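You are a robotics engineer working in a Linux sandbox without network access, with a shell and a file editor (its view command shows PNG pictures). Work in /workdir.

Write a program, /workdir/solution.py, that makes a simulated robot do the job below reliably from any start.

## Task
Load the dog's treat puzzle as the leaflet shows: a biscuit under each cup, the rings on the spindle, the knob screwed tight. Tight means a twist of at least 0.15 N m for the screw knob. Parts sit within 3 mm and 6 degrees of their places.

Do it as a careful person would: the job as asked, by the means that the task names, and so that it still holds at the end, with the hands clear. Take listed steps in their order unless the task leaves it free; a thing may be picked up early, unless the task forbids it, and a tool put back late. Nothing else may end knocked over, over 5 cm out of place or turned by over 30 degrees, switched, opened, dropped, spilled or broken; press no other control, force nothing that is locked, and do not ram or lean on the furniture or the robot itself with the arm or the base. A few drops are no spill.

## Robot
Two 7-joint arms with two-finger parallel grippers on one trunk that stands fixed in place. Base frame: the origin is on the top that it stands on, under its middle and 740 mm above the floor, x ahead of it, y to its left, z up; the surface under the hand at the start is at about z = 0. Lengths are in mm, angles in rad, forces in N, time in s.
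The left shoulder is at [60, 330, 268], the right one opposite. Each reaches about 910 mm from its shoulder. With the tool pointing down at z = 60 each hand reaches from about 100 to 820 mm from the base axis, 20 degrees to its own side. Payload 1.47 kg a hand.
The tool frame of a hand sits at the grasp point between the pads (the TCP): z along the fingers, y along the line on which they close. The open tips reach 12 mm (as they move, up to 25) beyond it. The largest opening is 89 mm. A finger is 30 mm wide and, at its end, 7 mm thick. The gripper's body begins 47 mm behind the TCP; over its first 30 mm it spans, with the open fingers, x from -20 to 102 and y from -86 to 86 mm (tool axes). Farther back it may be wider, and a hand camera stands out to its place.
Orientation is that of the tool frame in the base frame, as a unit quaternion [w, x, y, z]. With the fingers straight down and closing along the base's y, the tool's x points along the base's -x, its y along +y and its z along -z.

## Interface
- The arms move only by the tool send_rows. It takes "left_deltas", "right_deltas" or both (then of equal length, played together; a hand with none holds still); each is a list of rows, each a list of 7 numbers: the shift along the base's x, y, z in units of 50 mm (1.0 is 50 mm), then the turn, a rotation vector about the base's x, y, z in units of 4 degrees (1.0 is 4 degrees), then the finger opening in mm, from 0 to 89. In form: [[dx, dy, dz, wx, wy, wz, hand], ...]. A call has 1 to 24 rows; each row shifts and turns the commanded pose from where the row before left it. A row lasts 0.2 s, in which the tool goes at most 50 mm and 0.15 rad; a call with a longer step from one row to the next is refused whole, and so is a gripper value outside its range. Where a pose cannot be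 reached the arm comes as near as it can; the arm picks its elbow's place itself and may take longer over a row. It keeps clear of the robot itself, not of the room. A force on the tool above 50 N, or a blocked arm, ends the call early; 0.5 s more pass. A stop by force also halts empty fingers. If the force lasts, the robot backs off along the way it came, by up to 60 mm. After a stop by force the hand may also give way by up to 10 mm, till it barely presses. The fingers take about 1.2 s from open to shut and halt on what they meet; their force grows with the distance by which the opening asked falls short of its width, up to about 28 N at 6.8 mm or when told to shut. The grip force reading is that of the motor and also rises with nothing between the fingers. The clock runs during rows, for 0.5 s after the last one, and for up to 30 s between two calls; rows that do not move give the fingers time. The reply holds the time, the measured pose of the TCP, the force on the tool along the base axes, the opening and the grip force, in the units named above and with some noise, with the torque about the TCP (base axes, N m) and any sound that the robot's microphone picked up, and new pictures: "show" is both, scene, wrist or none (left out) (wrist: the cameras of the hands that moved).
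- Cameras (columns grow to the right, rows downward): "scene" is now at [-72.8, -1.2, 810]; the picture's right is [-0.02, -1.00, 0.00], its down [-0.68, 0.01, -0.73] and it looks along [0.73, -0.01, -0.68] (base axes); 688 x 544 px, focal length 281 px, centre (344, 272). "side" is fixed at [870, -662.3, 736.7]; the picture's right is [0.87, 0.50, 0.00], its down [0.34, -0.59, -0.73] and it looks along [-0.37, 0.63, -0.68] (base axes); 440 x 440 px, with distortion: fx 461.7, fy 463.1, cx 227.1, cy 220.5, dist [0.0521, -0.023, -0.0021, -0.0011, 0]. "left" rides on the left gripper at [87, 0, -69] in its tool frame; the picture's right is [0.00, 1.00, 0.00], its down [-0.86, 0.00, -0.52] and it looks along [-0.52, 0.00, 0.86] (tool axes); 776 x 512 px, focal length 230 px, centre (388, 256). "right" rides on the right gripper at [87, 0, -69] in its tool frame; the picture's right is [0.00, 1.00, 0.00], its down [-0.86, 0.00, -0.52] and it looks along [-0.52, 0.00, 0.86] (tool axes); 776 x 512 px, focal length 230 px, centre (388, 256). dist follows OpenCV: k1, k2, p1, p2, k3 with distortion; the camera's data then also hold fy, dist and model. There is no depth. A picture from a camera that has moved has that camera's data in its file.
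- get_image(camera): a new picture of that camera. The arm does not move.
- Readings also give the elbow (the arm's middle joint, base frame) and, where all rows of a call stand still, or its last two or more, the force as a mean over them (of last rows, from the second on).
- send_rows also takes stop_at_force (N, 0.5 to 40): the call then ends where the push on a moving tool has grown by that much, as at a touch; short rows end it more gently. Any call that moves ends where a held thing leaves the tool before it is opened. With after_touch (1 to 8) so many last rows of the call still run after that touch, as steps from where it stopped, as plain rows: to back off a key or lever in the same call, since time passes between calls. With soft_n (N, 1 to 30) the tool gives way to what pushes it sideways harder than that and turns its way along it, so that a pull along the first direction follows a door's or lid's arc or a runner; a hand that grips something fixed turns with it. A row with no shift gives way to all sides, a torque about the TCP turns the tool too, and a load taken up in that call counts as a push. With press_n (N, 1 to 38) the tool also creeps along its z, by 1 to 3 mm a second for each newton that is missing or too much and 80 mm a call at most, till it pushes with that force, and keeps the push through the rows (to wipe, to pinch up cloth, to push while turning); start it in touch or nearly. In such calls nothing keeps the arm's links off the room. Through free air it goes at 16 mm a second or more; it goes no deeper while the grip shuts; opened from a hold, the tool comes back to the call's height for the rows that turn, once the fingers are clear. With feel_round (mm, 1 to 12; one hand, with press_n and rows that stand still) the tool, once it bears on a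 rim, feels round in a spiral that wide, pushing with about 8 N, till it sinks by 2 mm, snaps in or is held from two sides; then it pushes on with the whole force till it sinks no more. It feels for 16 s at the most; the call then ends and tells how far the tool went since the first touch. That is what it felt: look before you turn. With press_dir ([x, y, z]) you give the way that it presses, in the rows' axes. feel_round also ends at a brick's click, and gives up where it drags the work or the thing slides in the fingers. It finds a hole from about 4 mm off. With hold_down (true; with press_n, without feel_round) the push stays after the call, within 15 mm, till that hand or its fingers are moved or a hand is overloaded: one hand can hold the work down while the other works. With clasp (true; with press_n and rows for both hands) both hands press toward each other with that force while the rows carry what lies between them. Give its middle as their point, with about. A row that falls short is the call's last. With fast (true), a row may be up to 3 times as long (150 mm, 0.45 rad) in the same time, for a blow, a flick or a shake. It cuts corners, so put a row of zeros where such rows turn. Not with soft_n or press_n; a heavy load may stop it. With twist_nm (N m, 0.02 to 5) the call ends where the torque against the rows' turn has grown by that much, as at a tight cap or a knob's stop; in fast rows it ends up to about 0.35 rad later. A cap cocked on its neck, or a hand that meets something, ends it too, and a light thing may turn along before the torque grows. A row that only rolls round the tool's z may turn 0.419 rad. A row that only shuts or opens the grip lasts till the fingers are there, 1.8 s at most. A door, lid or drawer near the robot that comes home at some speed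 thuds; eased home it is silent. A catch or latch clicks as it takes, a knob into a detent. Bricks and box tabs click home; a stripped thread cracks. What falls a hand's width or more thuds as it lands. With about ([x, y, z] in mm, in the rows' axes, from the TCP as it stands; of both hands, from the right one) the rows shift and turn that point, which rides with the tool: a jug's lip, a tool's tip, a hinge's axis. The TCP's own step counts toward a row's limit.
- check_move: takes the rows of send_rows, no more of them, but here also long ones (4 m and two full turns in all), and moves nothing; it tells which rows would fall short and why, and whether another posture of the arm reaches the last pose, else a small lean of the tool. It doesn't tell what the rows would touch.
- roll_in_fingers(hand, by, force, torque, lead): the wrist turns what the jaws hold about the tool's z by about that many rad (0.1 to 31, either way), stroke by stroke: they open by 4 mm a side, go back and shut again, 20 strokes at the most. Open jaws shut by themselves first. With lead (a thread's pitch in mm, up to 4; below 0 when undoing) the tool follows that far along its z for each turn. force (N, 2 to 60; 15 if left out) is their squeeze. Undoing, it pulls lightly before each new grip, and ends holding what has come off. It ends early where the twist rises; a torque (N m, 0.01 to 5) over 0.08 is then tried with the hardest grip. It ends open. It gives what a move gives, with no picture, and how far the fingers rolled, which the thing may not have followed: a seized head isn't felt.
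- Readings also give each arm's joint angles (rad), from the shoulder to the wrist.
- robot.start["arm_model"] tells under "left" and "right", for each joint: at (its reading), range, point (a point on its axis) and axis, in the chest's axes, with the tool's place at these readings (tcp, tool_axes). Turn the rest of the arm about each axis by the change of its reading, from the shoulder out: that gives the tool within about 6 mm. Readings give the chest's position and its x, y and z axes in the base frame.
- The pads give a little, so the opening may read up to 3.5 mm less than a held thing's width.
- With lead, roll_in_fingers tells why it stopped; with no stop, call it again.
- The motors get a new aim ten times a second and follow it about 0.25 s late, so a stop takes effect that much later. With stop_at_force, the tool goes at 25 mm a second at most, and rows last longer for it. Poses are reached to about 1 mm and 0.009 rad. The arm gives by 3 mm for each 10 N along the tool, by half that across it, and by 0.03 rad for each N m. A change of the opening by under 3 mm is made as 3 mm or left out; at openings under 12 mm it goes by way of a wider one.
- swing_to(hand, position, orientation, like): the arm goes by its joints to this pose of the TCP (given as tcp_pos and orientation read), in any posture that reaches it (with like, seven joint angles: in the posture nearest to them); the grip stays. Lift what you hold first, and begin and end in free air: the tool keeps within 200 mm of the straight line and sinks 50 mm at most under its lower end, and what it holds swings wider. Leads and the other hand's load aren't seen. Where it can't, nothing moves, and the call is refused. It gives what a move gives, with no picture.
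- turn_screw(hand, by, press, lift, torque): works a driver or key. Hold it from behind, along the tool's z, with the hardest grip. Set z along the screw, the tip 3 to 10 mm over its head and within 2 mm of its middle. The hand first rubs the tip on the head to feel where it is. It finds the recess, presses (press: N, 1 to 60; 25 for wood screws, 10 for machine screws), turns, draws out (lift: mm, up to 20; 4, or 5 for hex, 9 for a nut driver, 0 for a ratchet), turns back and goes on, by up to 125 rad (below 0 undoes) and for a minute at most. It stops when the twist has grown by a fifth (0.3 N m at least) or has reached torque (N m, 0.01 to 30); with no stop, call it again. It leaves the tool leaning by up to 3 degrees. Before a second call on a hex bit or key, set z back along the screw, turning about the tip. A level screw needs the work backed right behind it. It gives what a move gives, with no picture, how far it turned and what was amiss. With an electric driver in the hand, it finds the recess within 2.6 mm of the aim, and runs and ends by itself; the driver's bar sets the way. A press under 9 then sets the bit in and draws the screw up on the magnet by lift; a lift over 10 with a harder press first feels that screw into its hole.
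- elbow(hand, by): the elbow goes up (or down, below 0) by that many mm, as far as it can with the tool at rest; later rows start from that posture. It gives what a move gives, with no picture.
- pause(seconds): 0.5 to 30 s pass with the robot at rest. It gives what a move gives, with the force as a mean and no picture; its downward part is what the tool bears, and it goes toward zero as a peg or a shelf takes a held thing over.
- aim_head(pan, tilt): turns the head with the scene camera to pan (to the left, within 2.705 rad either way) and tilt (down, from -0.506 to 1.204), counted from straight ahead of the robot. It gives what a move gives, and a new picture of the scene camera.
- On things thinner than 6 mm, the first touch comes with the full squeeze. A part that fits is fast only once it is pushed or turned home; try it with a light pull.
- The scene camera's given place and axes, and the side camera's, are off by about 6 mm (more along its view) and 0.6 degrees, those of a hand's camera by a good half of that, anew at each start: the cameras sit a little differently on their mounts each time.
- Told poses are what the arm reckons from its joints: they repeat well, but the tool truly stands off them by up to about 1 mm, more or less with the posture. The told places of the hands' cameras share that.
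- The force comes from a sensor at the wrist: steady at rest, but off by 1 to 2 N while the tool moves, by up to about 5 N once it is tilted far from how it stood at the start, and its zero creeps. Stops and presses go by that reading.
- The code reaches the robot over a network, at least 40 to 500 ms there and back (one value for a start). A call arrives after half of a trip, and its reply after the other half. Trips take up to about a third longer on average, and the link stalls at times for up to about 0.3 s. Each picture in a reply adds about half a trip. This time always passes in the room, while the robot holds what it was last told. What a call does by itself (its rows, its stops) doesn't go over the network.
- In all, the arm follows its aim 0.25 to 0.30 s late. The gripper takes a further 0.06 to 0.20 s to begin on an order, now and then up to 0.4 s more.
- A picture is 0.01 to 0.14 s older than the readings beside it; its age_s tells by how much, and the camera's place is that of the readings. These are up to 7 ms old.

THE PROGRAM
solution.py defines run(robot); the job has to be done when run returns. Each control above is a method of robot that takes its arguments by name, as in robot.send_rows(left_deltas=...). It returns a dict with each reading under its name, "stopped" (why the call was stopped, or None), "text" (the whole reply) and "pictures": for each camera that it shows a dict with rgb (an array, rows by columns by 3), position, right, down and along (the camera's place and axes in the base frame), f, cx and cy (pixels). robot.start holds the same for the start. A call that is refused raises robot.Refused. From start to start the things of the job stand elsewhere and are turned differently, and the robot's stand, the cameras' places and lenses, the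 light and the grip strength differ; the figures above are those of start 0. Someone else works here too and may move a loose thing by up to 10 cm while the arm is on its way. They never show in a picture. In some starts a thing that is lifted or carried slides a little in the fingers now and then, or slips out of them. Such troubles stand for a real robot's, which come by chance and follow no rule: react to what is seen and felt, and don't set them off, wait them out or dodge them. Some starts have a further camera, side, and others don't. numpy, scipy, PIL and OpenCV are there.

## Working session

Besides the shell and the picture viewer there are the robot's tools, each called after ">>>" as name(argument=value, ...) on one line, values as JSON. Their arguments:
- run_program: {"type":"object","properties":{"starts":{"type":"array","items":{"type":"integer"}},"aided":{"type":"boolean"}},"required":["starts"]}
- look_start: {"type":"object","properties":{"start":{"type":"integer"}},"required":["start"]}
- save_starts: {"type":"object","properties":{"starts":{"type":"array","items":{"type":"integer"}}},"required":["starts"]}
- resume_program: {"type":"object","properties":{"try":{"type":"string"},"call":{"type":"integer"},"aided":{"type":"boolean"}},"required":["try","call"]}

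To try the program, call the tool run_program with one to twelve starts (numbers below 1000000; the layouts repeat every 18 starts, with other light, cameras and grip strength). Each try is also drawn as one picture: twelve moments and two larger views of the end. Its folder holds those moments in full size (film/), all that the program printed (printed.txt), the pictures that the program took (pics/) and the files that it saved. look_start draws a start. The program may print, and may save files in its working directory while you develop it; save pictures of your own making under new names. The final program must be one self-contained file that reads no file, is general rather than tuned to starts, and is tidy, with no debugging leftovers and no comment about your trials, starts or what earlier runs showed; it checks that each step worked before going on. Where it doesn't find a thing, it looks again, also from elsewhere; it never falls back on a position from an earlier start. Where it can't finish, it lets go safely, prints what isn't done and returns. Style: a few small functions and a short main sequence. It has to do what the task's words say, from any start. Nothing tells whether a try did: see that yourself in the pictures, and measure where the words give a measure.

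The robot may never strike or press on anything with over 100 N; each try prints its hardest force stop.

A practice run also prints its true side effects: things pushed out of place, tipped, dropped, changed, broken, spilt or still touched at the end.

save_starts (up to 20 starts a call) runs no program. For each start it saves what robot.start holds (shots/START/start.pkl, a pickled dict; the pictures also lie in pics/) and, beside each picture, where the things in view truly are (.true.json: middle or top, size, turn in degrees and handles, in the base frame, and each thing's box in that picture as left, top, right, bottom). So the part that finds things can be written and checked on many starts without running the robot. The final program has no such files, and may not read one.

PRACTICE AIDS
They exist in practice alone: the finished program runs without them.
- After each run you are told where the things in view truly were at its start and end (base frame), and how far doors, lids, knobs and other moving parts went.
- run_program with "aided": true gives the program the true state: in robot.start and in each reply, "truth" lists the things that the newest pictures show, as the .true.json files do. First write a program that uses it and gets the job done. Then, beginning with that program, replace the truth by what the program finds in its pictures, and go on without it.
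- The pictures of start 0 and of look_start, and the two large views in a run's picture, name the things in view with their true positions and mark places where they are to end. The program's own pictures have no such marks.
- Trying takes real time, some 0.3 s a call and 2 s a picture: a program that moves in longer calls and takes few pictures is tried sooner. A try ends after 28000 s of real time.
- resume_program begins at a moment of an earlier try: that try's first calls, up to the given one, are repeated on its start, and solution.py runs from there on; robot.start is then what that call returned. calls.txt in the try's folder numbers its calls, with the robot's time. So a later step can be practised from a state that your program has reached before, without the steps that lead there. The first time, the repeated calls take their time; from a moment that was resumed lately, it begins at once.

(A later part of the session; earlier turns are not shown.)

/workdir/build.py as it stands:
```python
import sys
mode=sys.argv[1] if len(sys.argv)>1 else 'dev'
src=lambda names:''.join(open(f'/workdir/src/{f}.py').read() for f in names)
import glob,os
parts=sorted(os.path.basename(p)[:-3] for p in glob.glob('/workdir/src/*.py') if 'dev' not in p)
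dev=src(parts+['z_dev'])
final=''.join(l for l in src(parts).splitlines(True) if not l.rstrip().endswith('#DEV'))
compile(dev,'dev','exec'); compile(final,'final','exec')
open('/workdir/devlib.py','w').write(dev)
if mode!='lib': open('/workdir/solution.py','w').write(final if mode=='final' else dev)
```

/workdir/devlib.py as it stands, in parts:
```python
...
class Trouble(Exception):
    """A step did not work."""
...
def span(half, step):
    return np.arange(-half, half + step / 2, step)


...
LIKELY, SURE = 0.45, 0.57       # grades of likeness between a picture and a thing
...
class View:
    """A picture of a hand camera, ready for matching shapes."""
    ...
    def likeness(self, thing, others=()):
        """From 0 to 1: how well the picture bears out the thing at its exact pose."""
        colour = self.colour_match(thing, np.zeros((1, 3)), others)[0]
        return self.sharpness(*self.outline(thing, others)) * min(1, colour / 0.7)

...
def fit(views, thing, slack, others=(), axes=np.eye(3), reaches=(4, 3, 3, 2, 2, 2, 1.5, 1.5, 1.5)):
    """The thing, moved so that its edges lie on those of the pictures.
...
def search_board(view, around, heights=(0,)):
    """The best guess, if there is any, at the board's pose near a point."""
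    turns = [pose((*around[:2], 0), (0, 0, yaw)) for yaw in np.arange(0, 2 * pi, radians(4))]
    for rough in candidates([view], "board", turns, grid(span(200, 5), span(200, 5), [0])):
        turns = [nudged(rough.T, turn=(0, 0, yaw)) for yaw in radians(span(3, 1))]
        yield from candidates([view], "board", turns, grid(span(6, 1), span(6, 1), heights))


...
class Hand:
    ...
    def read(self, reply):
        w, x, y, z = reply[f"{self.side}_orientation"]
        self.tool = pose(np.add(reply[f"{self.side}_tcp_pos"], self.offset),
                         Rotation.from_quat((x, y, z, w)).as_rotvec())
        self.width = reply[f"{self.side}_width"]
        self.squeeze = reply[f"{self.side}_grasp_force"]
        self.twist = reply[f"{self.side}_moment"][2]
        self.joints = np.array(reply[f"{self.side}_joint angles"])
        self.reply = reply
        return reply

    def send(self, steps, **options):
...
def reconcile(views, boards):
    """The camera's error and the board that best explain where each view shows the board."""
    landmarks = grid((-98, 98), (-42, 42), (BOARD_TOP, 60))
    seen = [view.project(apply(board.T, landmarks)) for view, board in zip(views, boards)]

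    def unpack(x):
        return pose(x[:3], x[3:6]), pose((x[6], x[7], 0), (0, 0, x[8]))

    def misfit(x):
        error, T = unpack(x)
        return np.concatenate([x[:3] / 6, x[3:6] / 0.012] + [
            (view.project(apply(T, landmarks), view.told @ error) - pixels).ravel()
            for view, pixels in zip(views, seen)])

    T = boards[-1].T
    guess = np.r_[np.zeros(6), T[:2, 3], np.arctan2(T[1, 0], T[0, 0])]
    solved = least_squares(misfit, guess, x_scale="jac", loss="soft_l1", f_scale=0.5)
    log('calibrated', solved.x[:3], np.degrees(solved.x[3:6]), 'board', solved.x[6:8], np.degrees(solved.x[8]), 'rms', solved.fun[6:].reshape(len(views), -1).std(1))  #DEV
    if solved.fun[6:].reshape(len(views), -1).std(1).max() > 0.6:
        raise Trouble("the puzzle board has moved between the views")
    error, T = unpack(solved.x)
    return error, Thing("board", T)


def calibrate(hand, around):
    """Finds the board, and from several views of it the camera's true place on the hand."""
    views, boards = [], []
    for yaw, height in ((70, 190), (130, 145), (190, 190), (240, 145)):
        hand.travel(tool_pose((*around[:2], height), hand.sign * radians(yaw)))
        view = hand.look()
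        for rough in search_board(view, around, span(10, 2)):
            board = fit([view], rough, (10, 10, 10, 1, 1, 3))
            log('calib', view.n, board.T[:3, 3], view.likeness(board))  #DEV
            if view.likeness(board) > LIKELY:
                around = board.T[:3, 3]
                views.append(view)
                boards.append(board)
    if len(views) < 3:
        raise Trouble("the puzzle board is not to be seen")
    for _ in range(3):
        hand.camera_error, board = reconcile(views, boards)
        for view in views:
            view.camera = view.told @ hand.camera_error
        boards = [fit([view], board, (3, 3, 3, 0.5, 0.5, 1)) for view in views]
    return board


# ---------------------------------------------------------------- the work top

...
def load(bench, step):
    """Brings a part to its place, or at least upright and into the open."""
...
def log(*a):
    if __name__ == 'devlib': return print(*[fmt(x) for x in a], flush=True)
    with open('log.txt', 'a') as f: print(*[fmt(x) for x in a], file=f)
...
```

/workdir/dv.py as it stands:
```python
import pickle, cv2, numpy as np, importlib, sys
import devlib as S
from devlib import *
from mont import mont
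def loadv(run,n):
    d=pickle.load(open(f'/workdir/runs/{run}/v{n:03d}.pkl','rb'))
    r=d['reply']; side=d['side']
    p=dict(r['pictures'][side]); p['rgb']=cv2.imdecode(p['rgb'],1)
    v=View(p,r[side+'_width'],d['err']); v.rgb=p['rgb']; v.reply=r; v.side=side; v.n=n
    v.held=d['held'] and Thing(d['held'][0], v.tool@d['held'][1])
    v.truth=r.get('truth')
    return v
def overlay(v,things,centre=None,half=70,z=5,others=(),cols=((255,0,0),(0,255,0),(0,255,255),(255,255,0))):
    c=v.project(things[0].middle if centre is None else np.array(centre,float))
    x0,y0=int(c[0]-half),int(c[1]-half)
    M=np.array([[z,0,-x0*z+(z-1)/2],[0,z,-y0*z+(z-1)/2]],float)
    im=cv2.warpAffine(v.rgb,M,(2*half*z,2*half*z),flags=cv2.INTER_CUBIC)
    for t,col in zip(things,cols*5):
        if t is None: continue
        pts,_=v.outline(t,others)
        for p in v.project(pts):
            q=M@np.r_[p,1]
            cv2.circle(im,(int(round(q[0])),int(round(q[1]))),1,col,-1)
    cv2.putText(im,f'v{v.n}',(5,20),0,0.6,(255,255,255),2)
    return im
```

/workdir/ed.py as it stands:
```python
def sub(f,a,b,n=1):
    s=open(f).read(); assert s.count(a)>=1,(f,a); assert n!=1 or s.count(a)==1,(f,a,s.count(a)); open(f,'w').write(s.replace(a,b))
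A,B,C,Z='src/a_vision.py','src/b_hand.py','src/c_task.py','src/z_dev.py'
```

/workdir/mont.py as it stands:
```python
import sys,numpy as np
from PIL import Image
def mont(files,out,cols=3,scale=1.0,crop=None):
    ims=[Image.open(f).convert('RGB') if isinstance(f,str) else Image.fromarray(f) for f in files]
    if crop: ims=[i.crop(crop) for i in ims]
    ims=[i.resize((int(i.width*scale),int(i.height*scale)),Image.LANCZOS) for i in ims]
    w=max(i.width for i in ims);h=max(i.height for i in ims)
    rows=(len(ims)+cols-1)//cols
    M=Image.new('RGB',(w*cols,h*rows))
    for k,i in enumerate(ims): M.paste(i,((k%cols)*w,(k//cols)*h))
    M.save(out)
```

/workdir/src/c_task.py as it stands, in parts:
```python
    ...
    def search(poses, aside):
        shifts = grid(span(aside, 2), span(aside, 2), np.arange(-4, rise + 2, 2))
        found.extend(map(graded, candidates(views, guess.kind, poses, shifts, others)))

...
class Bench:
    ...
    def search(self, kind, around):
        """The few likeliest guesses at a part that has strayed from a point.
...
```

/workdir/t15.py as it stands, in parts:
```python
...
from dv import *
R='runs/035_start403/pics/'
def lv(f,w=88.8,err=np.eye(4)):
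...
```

```bash
cd /workdir && cat > t16.py <<'E'
import json,glob,os
from dv import *
import devlib
R='runs/035_start403/pics/'
def lv(f,w=88.8,err=np.eye(4)):
    p=json.load(open(f[:-3]+'json')); p['rgb']=cv2.imread(f)[...,::-1].copy()
    v=View(p,w,err); v.rgb=p['rgb']; v.n=int(os.path.basename(f)[:3]); v.age=p['age_s']; return v
fs=[f for f in sorted(glob.glob(R+'*.png')) if '000_' not in f]
class Soft(Exception): pass
src=open('devlib.py').read().replace('raise Trouble("the puzzle board has moved between the views")','print("would raise")')
exec(src.replace("__name__ == 'devlib'","True"),globals())
for k in (0,12):
    views=[lv(f) for f in fs[k:k+4]]
    around=(500,-50,0); boards=[]
    for v in views:
        for rough in search_board(v,around,span(10,2)):
            b=fit([v],rough,(10,10,10,1,1,3)); b2=b
            for i in range(4): b2=fit([v],b2,(10,10,10,1,1,3))
            print(v.n,v.age,'rough',rough.T[:3,3],np.degrees(np.arctan2(rough.T[1,0],rough.T[0,0])).round(1),'fit',b.T[:3,3].round(1),np.degrees(Rotation.from_matrix(b.T[:3,:3]).as_rotvec()).round(2),round(v.likeness(b),2),'again',b2.T[:3,3].round(1),np.degrees(Rotation.from_matrix(b2.T[:3,:3]).as_rotvec()).round(2),round(v.likeness(b2),2))
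            boards.append(b); around=b.T[:3,3]
    for _ in range(3):
        err,board=reconcile(views,boards)
        for v in views: v.camera=v.told@err
        boards=[fit([v],board,(3,3,3,.5,.5,1)) for v in views]
        print([round(v.likeness(b),2) for v,b in zip(views,boards)])
E
python3 t16.py
```

```text
5 0.045 rough [548. -97.  -6.] -10.0 fit [548.4 -97.5  -6.3] [ -0.3    0.09 -10.15] 0.8 again [548.4 -97.5  -6.3] [ -0.32   0.1  -10.15] 0.8
9 0.025 rough [550.4  -98.51  -6.  ] -10.0 fit [550.2 -98.4  -6.5] [ -0.15  -0.07 -10.13] 0.81 again [550.2 -98.4  -6.5] [ -0.16  -0.07 -10.13] 0.81
12 0.032 rough [551.21 -97.35  -8.  ] -10.0 fit [551.9 -97.2  -6.7] [ -0.12  -0.35 -10.15] 0.67 again [551.9 -97.2  -6.7] [ -0.12  -0.35 -10.15] 0.67
15 0.039 rough [551.89 -93.24  -6.  ] -10.0 fit [552.2 -94.4  -6.2] [-0.27  0.07 -9.59] 0.66 again [552.2 -94.5  -6.2] [-0.33  0.04 -9.62] 0.66
calibrated [-1.34 5.13 -4.59] [0.03 -0.01 0.20] board [549.96 -96.01] -10.26 rms [0.18 0.13 0.36 0.98]
would raise
[np.float64(0.8), np.float64(0.82), np.float64(0.67), np.float64(0.8)]
calibrated [-0.47 4.06 -4.77] [-0.18 -0.18 0.17] board [549.90 -96.33] -10.40 rms [0.08 0.06 0.14 0.07]
[np.float64(0.8), np.float64(0.82), np.float64(0.67), np.float64(0.8)]
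calibrated [-0.45 4.03 -4.78] [-0.19 -0.18 0.17] board [549.90 -96.33] -10.40 rms [0.08 0.06 0.14 0.07]
[np.float64(0.8), np.float64(0.82), np.float64(0.67), np.float64(0.8)]
42 0.037 rough [548. -97.  -8.] -10.0 fit [547.6 -98.1  -6.7] [ -0.61   0.31 -10.07] 0.75 again [547.6 -98.1  -6.7] [ -0.63   0.31 -10.06] 0.75
45 0.047 rough [550.61 -98.12  -6.  ] -10.0 fit [550.2 -98.4  -6.3] [ -0.22  -0.08 -10.13] 0.81 again [550.2 -98.4  -6.3] [ -0.23  -0.08 -10.13] 0.81
48 0.053 rough [551.18 -96.37  -8.  ] -10.0 fit [551.7 -97.1  -6.3] [ -0.13  -0.33 -10.15] 0.66 again [551.7 -97.1  -6.3] [ -0.13  -0.34 -10.15] 0.66
51 0.046 rough [551.75 -93.07  -6.  ] -10.0 fit [551.8 -94.2  -6.1] [-0.23  0.01 -9.56] 0.66 again [551.8 -94.3  -6.2] [-0.28 -0.01 -9.56] 0.66
calibrated [-0.79 4.92 -4.41] [-0.05 -0.08 -0.07] board [549.59 -96.01] -10.00 rms [0.25 0.16 0.34 0.95]
would raise
[np.float64(0.77), np.float64(0.81), np.float64(0.66), np.float64(0.8)]
calibrated [-0.03 3.97 -4.61] [-0.22 -0.22 0.09] board [549.63 -96.40] -10.33 rms [0.14 0.05 0.09 0.05]
[np.float64(0.77), np.float64(0.81), np.float64(0.66), np.float64(0.8)]
calibrated [-0.03 3.94 -4.62] [-0.22 -0.22 0.09] board [549.63 -96.40] -10.33 rms [0.14 0.05 0.10 0.05]
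[np.float64(0.77), np.float64(0.81), np.float64(0.66), np.float64(0.8)]
```

```bash
cd /workdir && python3 - <<'E'
from ed import *
sub(B,'''    if solved.fun[6:].reshape(len(views), -1).std(1).max() > 0.6:
        raise Trouble("the puzzle board has moved between the views")
''','')
sub(B,'''        boards = [fit([view], board, (3, 3, 3, 0.5, 0.5, 1)) for view in views]
    return board''','''        boards = [fit([view], board, (3, 3, 3, 0.5, 0.5, 1)) for view in views]
    log('common', [view.likeness(board) for view in views])  #DEV
    if min(view.likeness(board) for view in views) < LIKELY:
        raise Trouble("the puzzle board has moved between the views")
    return board''')
E
python3 build.py lib; cat > t17.py <<'E'
import json,glob,os,sys,io,contextlib
from multiprocessing import Pool
from dv import *
import devlib
cv2.setNumThreads(1)
def lv(f):
    p=json.load(open(f[:-3]+'json')); p['rgb']=cv2.imread(f)[...,::-1].copy()
    v=View(p,88.8,np.eye(4)); v.n=int(os.path.basename(f)[:3]); return v
class H:
    sign=1
    def __init__(s,fs): s.fs=list(fs)
    def travel(s,*a): pass
    def look(s): return lv(s.fs.pop(0))
def one(a):
    run,side=a
    fs=[f for f in sorted(glob.glob(f'{run}/pics/*_{side}.png')) if '000_' not in os.path.basename(f)][:4]
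    if len(fs)<4: return None
    out=io.StringIO(); res='ok'
    with contextlib.redirect_stdout(out):
        try: calibrate(H(fs),(500,-50,0))
        except Trouble as t: res=str(t)
    L=out.getvalue().split('\n')
    firsts=[l.split()[-1] for l in L if l.startswith('calib ')]
    return run[5:],side,res,' '.join(firsts),[l for l in L if l.startswith('common')],[l.split('rms')[1] for l in L if l.startswith('calibrated')][-1:]
runs=sorted(glob.glob('runs/027*')+glob.glob('runs/029*')+glob.glob('runs/035*')+glob.glob('runs/025*')+glob.glob('runs/023*'))
with Pool(os.cpu_count()) as p: R=[r for r in p.map(one,[(r,s) for r in runs for s in('left','right')]) if r]
def m(r):
    try: return min(map(float,r[4][0][8:-1].split()))
    except: return 0
print(len(R))
for r in sorted(R,key=m)[:12]: print(*r)
print()
for r in sorted(R,key=lambda r:min(map(float,r[3].split())))[:8]: print(*r)
E
OMP_NUM_THREADS=1 python3 t17.py; for d in runs/035_*; do echo $d $(grep -B1 roll $d/calls.txt | grep -v "^--" | awk '{t=$2} /roll/{printf "%.1f ", t-p} {p=t}'); done
```

```text
Still running in the background as job /tmp/bash_jobs.1000/7caac0bf2ee8 (pid 12357).
```

View /workdir/runs/035_start411/film.png

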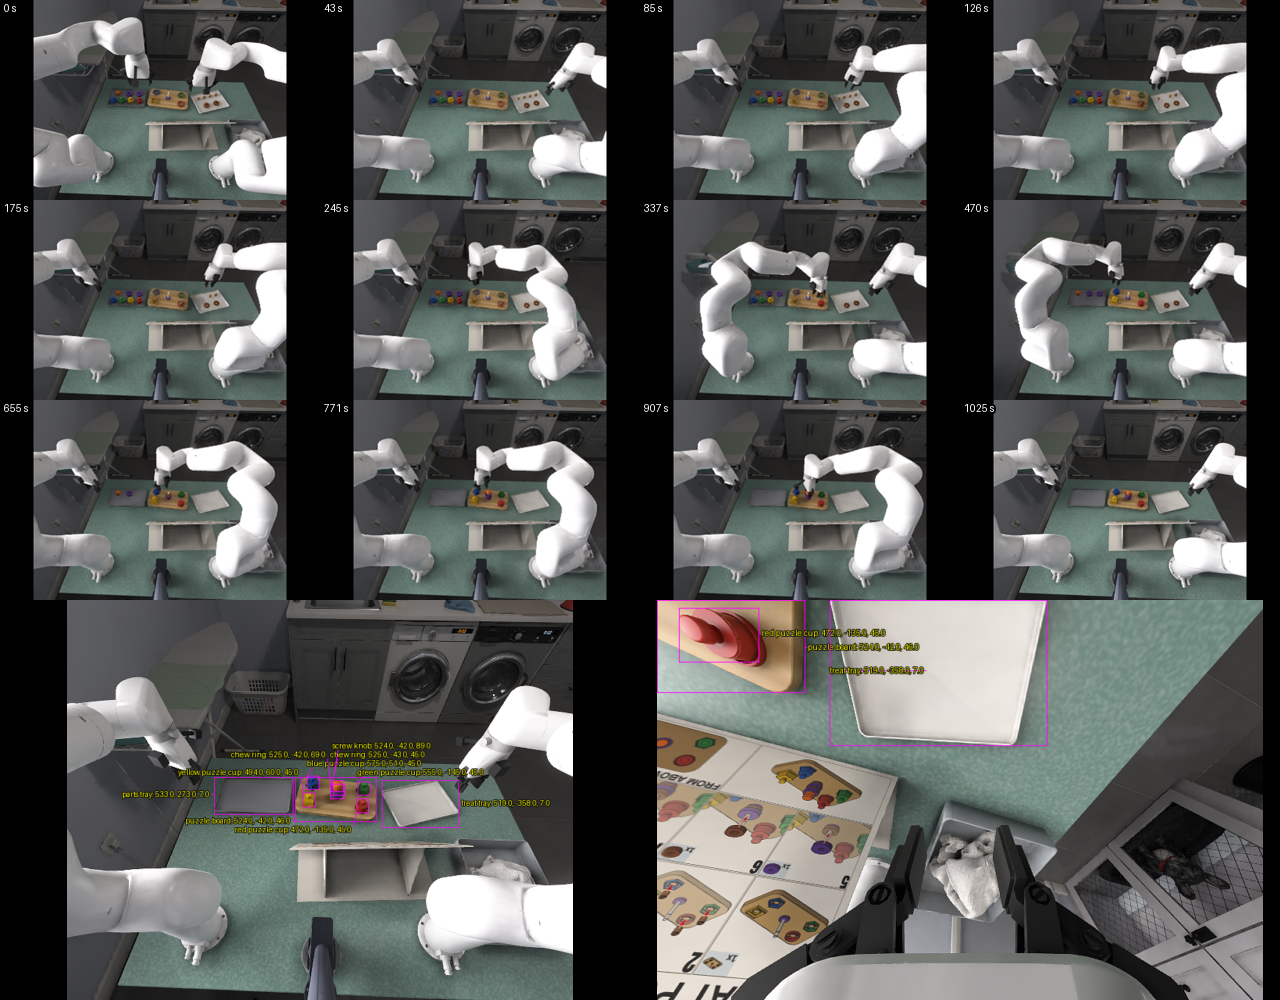

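```bash
cd /workdir && cat > solution.py <<'E'
def run(robot):
    s = robot.start
    print('start', s['right_tcp_pos'], s['right_contact_force'], s['right_width'], s['stopped'])
    r = robot.roll_in_fingers(hand='right', by=2.8, force=15, torque=0.2, lead=1.75)
    print(r['clock'], r['right_tcp_pos'], r['right_contact_force'], r['right_moment'], r['stopped'], r['text'].split('head pan')[1])
E
```

```text
(no output)
```

>>> resume_program(try="035_start411", call=396, aided=true)

```text
start 411: the program ran to its end; ended at 977 s after 1 calls; force stops 1, the hardest at 50 N; side effects: none; picture: runs/036_start411/film.png
truly, at the start (base frame, mm): puzzle board middle [525.0, -42.0, 46.0], turned 83.0 degrees; marrow biscuit middle [579.0, -419.0, 14.0], turned 107.0 degrees; red puzzle cup middle [494.0, 175.0, 28.0], turned 90.0 degrees; marrow biscuit middle [564.0, -371.0, 14.0], turned 107.0 degrees; yellow puzzle cup middle [493.0, 240.0, 28.0], turned 110.0 degrees; marrow biscuit middle [550.0, -323.0, 14.0], turned 107.0 degrees; green puzzle cup middle [493.0, 305.0, 28.0], turned 75.0 degrees; marrow biscuit middle [536.0, -275.0, 14.0], turned 107.0 degrees; blue puzzle cup middle [491.0, 369.0, 28.0], turned 115.0 degrees; ring biscuit middle [500.0, -406.0, 10.0], turned 107.0 degrees; chew ring middle [570.0, 185.0, 10.0], turned 90.0 degrees; ring biscuit middle [477.0, -329.0, 10.0], turned 107.0 degrees; chew ring middle [569.0, 267.0, 10.0], turned 90.0 degrees; screw knob middle [569.0, 353.0, 18.0], turned 90.0 degrees; leaflet middle [244.0, -128.0, 133.0], turned 93.0 degrees; treat tray middle [519.0, -358.0, 7.0], turned 107.0 degrees
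truly, at the end (base frame, mm): puzzle board middle [524.0, -42.0, 46.0], turned 83.0 degrees; marrow biscuit middle [577.0, 50.0, 31.0], turned 131.0 degrees; red puzzle cup middle [472.0, -135.0, 45.0], turned 84.0 degrees; marrow biscuit middle [554.0, -145.0, 31.0], turned 160.0 degrees; yellow puzzle cup middle [494.0, 60.0, 45.0], turned 83.0 degrees; marrow biscuit middle [472.0, -134.0, 31.0], turned 160.0 degrees; green puzzle cup middle [555.0, -145.0, 45.0], turned 23.0 degrees; marrow biscuit middle [494.0, 60.0, 31.0], turned 130.0 degrees; blue puzzle cup middle [575.0, 51.0, 45.0], turned 84.0 degrees; ring biscuit middle [525.0, -42.0, 33.0], turned 145.0 degrees; chew ring middle [525.0, -43.0, 45.0], turned 94.0 degrees; ring biscuit middle [525.0, -42.0, 57.0], turned 130.0 degrees; chew ring middle [525.0, -42.0, 69.0], turned 53.0 degrees; screw knob middle [524.0, -42.0, 89.0], turned 40.0 degrees; leaflet middle [244.0, -128.0, 133.0], turned 93.0 degrees; parts tray middle [533.0, 273.0, 7.0], turned 90.0 degrees
start [524.1, -41.5, 101.4] [0.9, 0.4, -0.1] 54.1 None
977.1 [523.9, -41.6, 101.0] [1.1, 0.7, 0.2] [-0.08, 0.18, -0.01] the twist at the wrist rose to the torque asked for , tilt: [0.038, 0.904]
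stops so far: 1, the hardest at 50 N
fingers rolled: 1.518
strokes: 3
stopped: the twist at the wrist rose to the torque asked for
```

```bash
cd /workdir && cat /tmp/bash_jobs.1000/7caac0bf2ee8/stdout | cut -c1-200; cat /tmp/bash_jobs.1000/7caac0bf2ee8/stderr | tail -5; cat > solution.py <<'E'
def run(robot):
    print(robot.start['text'].split('head pan')[1])
E
awk '{d=$2-p; p=$2; printf "%s:%.1f ", $1, d}' runs/035_start411/calls.txt | cut -c1-3600 | tail -c 1100
```

```text
92
035_start400 left the puzzle board has moved between the views 0.77 0.80 0.72 0.78 ['common (0.00 0.78 0.68 0.75)'] [' [0.44 0.20 0.31 0.30]']
023_start31 left the puzzle board has moved between the views 0.73 0.74 0.76 0.70 ['common (0.04 0.21 0.56 0.48)'] [' [0.44 0.44 1.07 0.90]']
029_start204 left ok 0.57 0.67 0.68 0.76 ['common (0.56 0.66 0.68 0.75)'] [' [0.19 0.07 0.08 0.24]']
029_start202 right ok 0.67 0.74 0.58 0.74 ['common (0.65 0.71 0.57 0.73)'] [' [0.32 0.24 0.19 0.11]']
029_start203 right ok 0.60 0.75 0.76 0.77 ['common (0.59 0.75 0.76 0.77)'] [' [0.17 0.03 0.08 0.09]']
027_start104 right ok 0.69 0.61 0.63 0.77 ['common (0.68 0.60 0.63 0.77)'] [' [0.17 0.12 0.09 0.08]']
023_start21 left ok 0.61 0.69 0.69 0.70 ['common (0.61 0.69 0.69 0.70)'] [' [0.18 0.07 0.13 0.13]']
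035_start401 right ok 0.66 0.69 0.66 0.68 ['common (0.63 0.69 0.66 0.68)'] [' [0.32 0.09 0.18 0.27]']
025_start21 left ok 0.65 0.69 0.69 0.69 ['common (0.65 0.69 0.69 0.69)'] [' [0.13 0.09 0.12 0.16]']
027_start103 right ok 0.71 0.70 0.66 0.78 ['common (0.71 0.70 0.65 0.78)'] [' [0.14 0.12 0.08 0.12]']
035_start409 left ok 0.75 0.76 0.65 0.76 ['common (0.73 0.76 0.65 0.76)'] [' [0.20 0.07 0.14 0.08]']
027_start104 left ok 0.81 0.82 0.66 0.77 ['common (0.81 0.82 0.66 0.76)'] [' [0.05 0.09 0.12 0.09]']

029_start204 left ok 0.57 0.67 0.68 0.76 ['common (0.56 0.66 0.68 0.75)'] [' [0.19 0.07 0.08 0.24]']
029_start202 right ok 0.67 0.74 0.58 0.74 ['common (0.65 0.71 0.57 0.73)'] [' [0.32 0.24 0.19 0.11]']
029_start203 right ok 0.60 0.75 0.76 0.77 ['common (0.59 0.75 0.76 0.77)'] [' [0.17 0.03 0.08 0.09]']
023_start21 left ok 0.61 0.69 0.69 0.70 ['common (0.61 0.69 0.69 0.70)'] [' [0.18 0.07 0.13 0.13]']
027_start104 right ok 0.69 0.61 0.63 0.77 ['common (0.68 0.60 0.63 0.77)'] [' [0.17 0.12 0.09 0.08]']
025_start21 left ok 0.65 0.69 0.69 0.69 ['common (0.65 0.69 0.69 0.69)'] [' [0.13 0.09 0.12 0.16]']
035_start409 left ok 0.75 0.76 0.65 0.76 ['common (0.73 0.76 0.65 0.76)'] [' [0.20 0.07 0.14 0.08]']
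027_start103 right ok 0.71 0.70 0.66 0.78 ['common (0.71 0.70 0.65 0.78)'] [' [0.14 0.12 0.08 0.12]']
runs/035_start400 8.3 8.5 8.6 8.9 8.5 8.9 8.5 8.6 8.5 8.6 8.5 8.9 8.5 15.4
runs/035_start401 9.0 9.2 8.9 8.9 9.2 8.9 8.9 8.9 8.9 8.9 8.9 9.0 9.3 8.9 13.3 13.0
runs/035_start402 8.6 8.6 8.5 8.5 8.8 8.5 8.8 8.6 8.7 8.7 8.5 8.5 9.2 15.8
runs/035_start403
runs/035_start404 8.6 8.5 8.5 8.5 8.5 8.2 8.6 8.6 9.2 8.6 8.5 8.5 8.6 16.2
runs/035_start405 8.7 8.7 8.5 8.8 8.7 8.6 8.7 8.9 8.7 8.8 8.7 8.8 8.7 16.3
runs/035_start406 8.6 9.0 8.6 8.7 8.7 8.7 8.7 8.6 8.6 9.1 8.6 9.0 8.6 15.5
runs/035_start407 8.7 8.6 9.1 8.6 8.7 8.7 8.6 9.1 8.6 8.6 8.7 8.6 8.6 16.1
runs/035_start408 8.9 8.8 8.8 8.6 8.9 9.3 8.9 8.8 8.8 9.2 8.9 8.8 8.7 16.1
runs/035_start409 8.9 8.9 8.8 8.6 8.6 8.3 8.6 8.6 8.3 9.0 9.1 8.9 8.6 16.1
runs/035_start410 8.5 9.1 8.9 8.8 9.2 8.8 8.9 8.8 8.8 8.9 9.2 8.9 8.9 16.1
runs/035_start411 8.6 8.8 8.6 8.8 8.6 8.9 8.6 8.6 8.8 8.6 8.6 8.6 8.6 15.7
8 287:1.0 288:2.6 289:5.4 290:1.0 291:1.3 292:4.8 293:1.4 294:0.9 295:3.0 296:0.9 297:1.6 298:1.3 299:1.0 300:6.1 301:3.8 302:1.4 303:1.2 304:1.3 305:1.0 306:1.8 307:1.0 308:4.3 309:2.7 310:1.7 311:1.9 312:0.9 313:2.7 314:5.4 315:1.1 316:1.3 317:4.8 318:1.9 319:0.9 320:1.2 321:1.1 322:1.0 323:3.0 324:0.9 325:1.6 326:1.4 327:1.0 328:1.5 329:1.0 330:6.1 331:2.1 332:1.4 333:1.3 334:1.4 335:0.9 336:1.9 337:0.9 338:3.8 339:1.0 340:1.8 341:1.0 342:2.8 343:5.1 344:1.0 345:1.4 346:4.8 347:1.5 348:3.4 349:0.9 350:1.6 351:1.3 352:1.0 353:3.7 354:1.3 355:1.7 356:2.2 357:0.9 358:1.9 359:0.9 360:4.8 361:2.7 362:1.0 363:2.0 364:1.0 365:1.8 366:1.1 367:1.0 368:1.4 369:5.0 370:2.9 371:8.6 372:5.0 373:8.8 374:4.9 375:8.6 376:5.0 377:8.8 378:4.8 379:8.6 380:5.0 381:8.9 382:4.9 383:8.6 384:4.9 385:8.6 386:5.0 387:8.8 388:4.8 389:8.6 390:4.9 391:8.6 392:5.0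 393:8.6 394:4.9 395:8.6 396:4.8 397:15.7 398:1.6 399:1.3 400:1.4 401:1.3 402:1.2 403:2.4 404:0.9 405:1.9 406:0.9 407:3.7 408:1.7 409:1.9 410:1.0 411:2.8 412:0.9 413:1.9 414:1.0 415:3.9 416:1.7 417:1.8 418:1.0 419:3.1 420:0.9 421:2.1 422:0.9 423:5.0 
```

>>> resume_program(try="035_start411", call=396, aided=true)

```text
start 411: the program ran to its end; ended at 962 s after 0 calls; force stops 0; side effects: none; picture: runs/037_start411/film.png
truly, at the start (base frame, mm): puzzle board middle [525.0, -42.0, 46.0], turned 83.0 degrees; marrow biscuit middle [579.0, -419.0, 14.0], turned 107.0 degrees; red puzzle cup middle [494.0, 175.0, 28.0], turned 90.0 degrees; marrow biscuit middle [564.0, -371.0, 14.0], turned 107.0 degrees; yellow puzzle cup middle [493.0, 240.0, 28.0], turned 110.0 degrees; marrow biscuit middle [550.0, -323.0, 14.0], turned 107.0 degrees; green puzzle cup middle [493.0, 305.0, 28.0], turned 75.0 degrees; marrow biscuit middle [536.0, -275.0, 14.0], turned 107.0 degrees; blue puzzle cup middle [491.0, 369.0, 28.0], turned 115.0 degrees; ring biscuit middle [500.0, -406.0, 10.0], turned 107.0 degrees; chew ring middle [570.0, 185.0, 10.0], turned 90.0 degrees; ring biscuit middle [477.0, -329.0, 10.0], turned 107.0 degrees; chew ring middle [569.0, 267.0, 10.0], turned 90.0 degrees; screw knob middle [569.0, 353.0, 18.0], turned 90.0 degrees; leaflet middle [244.0, -128.0, 133.0], turned 93.0 degrees; treat tray middle [519.0, -358.0, 7.0], turned 107.0 degrees
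truly, at the end (base frame, mm): puzzle board middle [524.0, -42.0, 46.0], turned 83.0 degrees; red puzzle cup middle [472.0, -135.0, 45.0], turned 84.0 degrees; yellow puzzle cup middle [494.0, 60.0, 45.0], turned 83.0 degrees; green puzzle cup middle [555.0, -145.0, 45.0], turned 23.0 degrees; blue puzzle cup middle [575.0, 51.0, 45.0], turned 84.0 degrees; ring biscuit middle [525.0, -42.0, 33.0], turned 146.0 degrees; chew ring middle [525.0, -43.0, 45.0], turned 94.0 degrees; ring biscuit middle [525.0, -42.0, 57.0], turned 130.0 degrees; chew ring middle [525.0, -42.0, 69.0], turned 54.0 degrees; screw knob middle [524.0, -42.0, 89.0], turned 134.0 degrees; leaflet middle [244.0, -128.0, 133.0], turned 93.0 degrees; parts tray middle [533.0, 273.0, 7.0], turned 90.0 degrees; treat tray middle [519.0, -358.0, 7.0], turned 107.0 degrees; iron middle [713.0, 737.0, 196.0], turned 90.0 degrees
, tilt: [0.038, 0.904]
stops so far: 1, the hardest at 50 N
```

```bash
cd /workdir && head -3 runs/023_start31/log.txt | cut -c1-120; sed -n 4,8p runs/023_start31/log.txt | cut -c1-150; python3 - <<'E'
from ed import *
sub(B,'''        self.reply = reply
''','''        self.reply = reply
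        dev_stops(self)  #DEV
''')
open(Z,'a').write('''_stops = ['']
def dev_stops(hand):
    import re, traceback
    m = re.search('stops so far.*', hand.reply['text'])
    if m and m[0] != _stops[0] and not m[0].endswith(': 0'):
        _stops[0] = m[0]
        log('FORCESTOP', m[0], hand.reply['clock'], hand.side, hand.tool[:3, 3], hand.reply['stopped'], [f.name for f in traceback.extract_stack()[-8:-2]], hand.reply[hand.side + '_contact_force'], hand.width)
''')
E
python3 build.py
```

```text
calib v1 [457.47 -94.92 -8.41] 0.73
calib v2 [506.30 -104.39 -8.82] 0.74
calib v3 [503.90 -109.07 -8.67] 0.76
calib v4 [506.22 -112.44 -8.35] 0.70
calibrated [-3.76 -5.57 -8.20] [-1.71 1.42 -6.93] board [505.68 -106.41] 9.36 rms [25.87 4.93 1.13 1.46]
END 36.40
```

>>> run_program(starts=[411,403], aided=true)

```text
start 411: the program ran to its end; ended at 1088 s after 449 calls; force stops 0; side effects: none; picture: runs/038_start411/film.png
truly, at the start (base frame, mm): puzzle board middle [525.0, -42.0, 46.0], turned 83.0 degrees; marrow biscuit middle [579.0, -419.0, 14.0], turned 107.0 degrees; red puzzle cup middle [494.0, 175.0, 28.0], turned 90.0 degrees; marrow biscuit middle [564.0, -371.0, 14.0], turned 107.0 degrees; yellow puzzle cup middle [493.0, 240.0, 28.0], turned 110.0 degrees; marrow biscuit middle [550.0, -323.0, 14.0], turned 107.0 degrees; green puzzle cup middle [493.0, 305.0, 28.0], turned 75.0 degrees; marrow biscuit middle [536.0, -275.0, 14.0], turned 107.0 degrees; blue puzzle cup middle [491.0, 369.0, 28.0], turned 115.0 degrees; ring biscuit middle [500.0, -406.0, 10.0], turned 107.0 degrees; chew ring middle [570.0, 185.0, 10.0], turned 90.0 degrees; ring biscuit middle [477.0, -329.0, 10.0], turned 107.0 degrees; chew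 ring middle [569.0, 267.0, 10.0], turned 90.0 degrees; screw knob middle [569.0, 353.0, 18.0], turned 90.0 degrees; leaflet middle [244.0, -128.0, 133.0], turned 93.0 degrees; treat tray middle [519.0, -358.0, 7.0], turned 107.0 degrees
truly, at the end (base frame, mm): puzzle board middle [524.0, -42.0, 46.0], turned 83.0 degrees; marrow biscuit middle [577.0, 51.0, 31.0], turned 130.0 degrees; red puzzle cup middle [472.0, -134.0, 45.0], turned 39.0 degrees; marrow biscuit middle [554.0, -144.0, 31.0], turned 130.0 degrees; yellow puzzle cup middle [495.0, 61.0, 45.0], turned 83.0 degrees; marrow biscuit middle [495.0, 61.0, 31.0], turned -170.0 degrees; green puzzle cup middle [555.0, -144.0, 45.0], turned 25.0 degrees; marrow biscuit middle [471.0, -134.0, 31.0], turned 157.0 degrees; blue puzzle cup middle [575.0, 51.0, 45.0], turned 84.0 degrees; ring biscuit middle [525.0, -41.0, 33.0], turned 145.0 degrees; chew ring middle [525.0, -42.0, 69.0], turned 83.0 degrees; ring biscuit middle [525.0, -41.0, 57.0], turned 130.0 degrees; chew ring middle [525.0, -42.0, 45.0], turned 53.0 degrees; screw knob middle [524.0, -42.0, 89.0], turned 40.0 degrees; treat tray middle [519.0, -358.0, 7.0], turned 107.0 degrees; parts tray middle [533.0, 273.0, 7.0], turned 90.0 degrees
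Trying again, as the marrow biscuit is not where it was.
The puzzle is loaded and its knob is tight.

start 403: the program ran to its end; ended at 1180 s after 456 calls; force stops 0; side effects: none; picture: runs/038_start403/film.png
truly, at the start (base frame, mm): puzzle board middle [548.0, -98.0, 46.0], turned -10.0 degrees; marrow biscuit middle [622.0, -476.0, 14.0], turned 88.0 degrees; red puzzle cup middle [511.0, 127.0, 28.0], turned 88.0 degrees; marrow biscuit middle [624.0, -426.0, 14.0], turned 88.0 degrees; yellow puzzle cup middle [513.0, 192.0, 28.0], turned 108.0 degrees; marrow biscuit middle [626.0, -376.0, 14.0], turned 88.0 degrees; green puzzle cup middle [516.0, 257.0, 28.0], turned 73.0 degrees; marrow biscuit middle [628.0, -326.0, 14.0], turned 88.0 degrees; blue puzzle cup middle [516.0, 321.0, 28.0], turned 113.0 degrees; ring biscuit middle [551.0, -438.0, 10.0], turned 88.0 degrees; chew ring middle [587.0, 135.0, 10.0], turned 88.0 degrees; ring biscuit middle [554.0, -358.0, 10.0], turned 88.0 degrees; chew ring middle [590.0, 217.0, 10.0], turned 88.0 degrees; screw knob middle [593.0, 303.0, 18.0], turned 88.0 degrees; leaflet middle [265.0, -87.0, 133.0], turned 90.0 degrees; treat tray middle [585.0, -399.0, 7.0], turned 88.0 degrees
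truly, at the end (base frame, mm): puzzle board middle [547.0, -100.0, 46.0], turned -10.0 degrees; marrow biscuit middle [444.0, -124.0, 31.0], turned 168.0 degrees; red puzzle cup middle [458.0, -40.0, 45.0], turned 91.0 degrees; marrow biscuit middle [637.0, -158.0, 31.0], turned 108.0 degrees; yellow puzzle cup middle [652.0, -76.0, 45.0], turned 80.0 degrees; marrow biscuit middle [459.0, -41.0, 31.0], turned 119.0 degrees; green puzzle cup middle [443.0, -123.0, 45.0], turned 50.0 degrees; marrow biscuit middle [652.0, -76.0, 31.0], turned 34.0 degrees; blue puzzle cup middle [634.0, -158.0, 45.0], turned 63.0 degrees; ring biscuit middle [549.0, -99.0, 33.0], turned 124.0 degrees; chew ring middle [548.0, -100.0, 45.0], turned 94.0 degrees; ring biscuit middle [548.0, -99.0, 57.0], turned 123.0 degrees; chew ring middle [548.0, -100.0, 69.0], turned 48.0 degrees; screw knob middle [547.0, -100.0, 89.0], turned 24.0 degrees; treat tray middle [585.0, -399.0, 7.0], turned 88.0 degrees; parts tray middle [554.0, 224.0, 7.0], turned 88.0 degrees
Trying again, as the marrow biscuit is not where it was.
The puzzle is loaded and its knob is tight.
```

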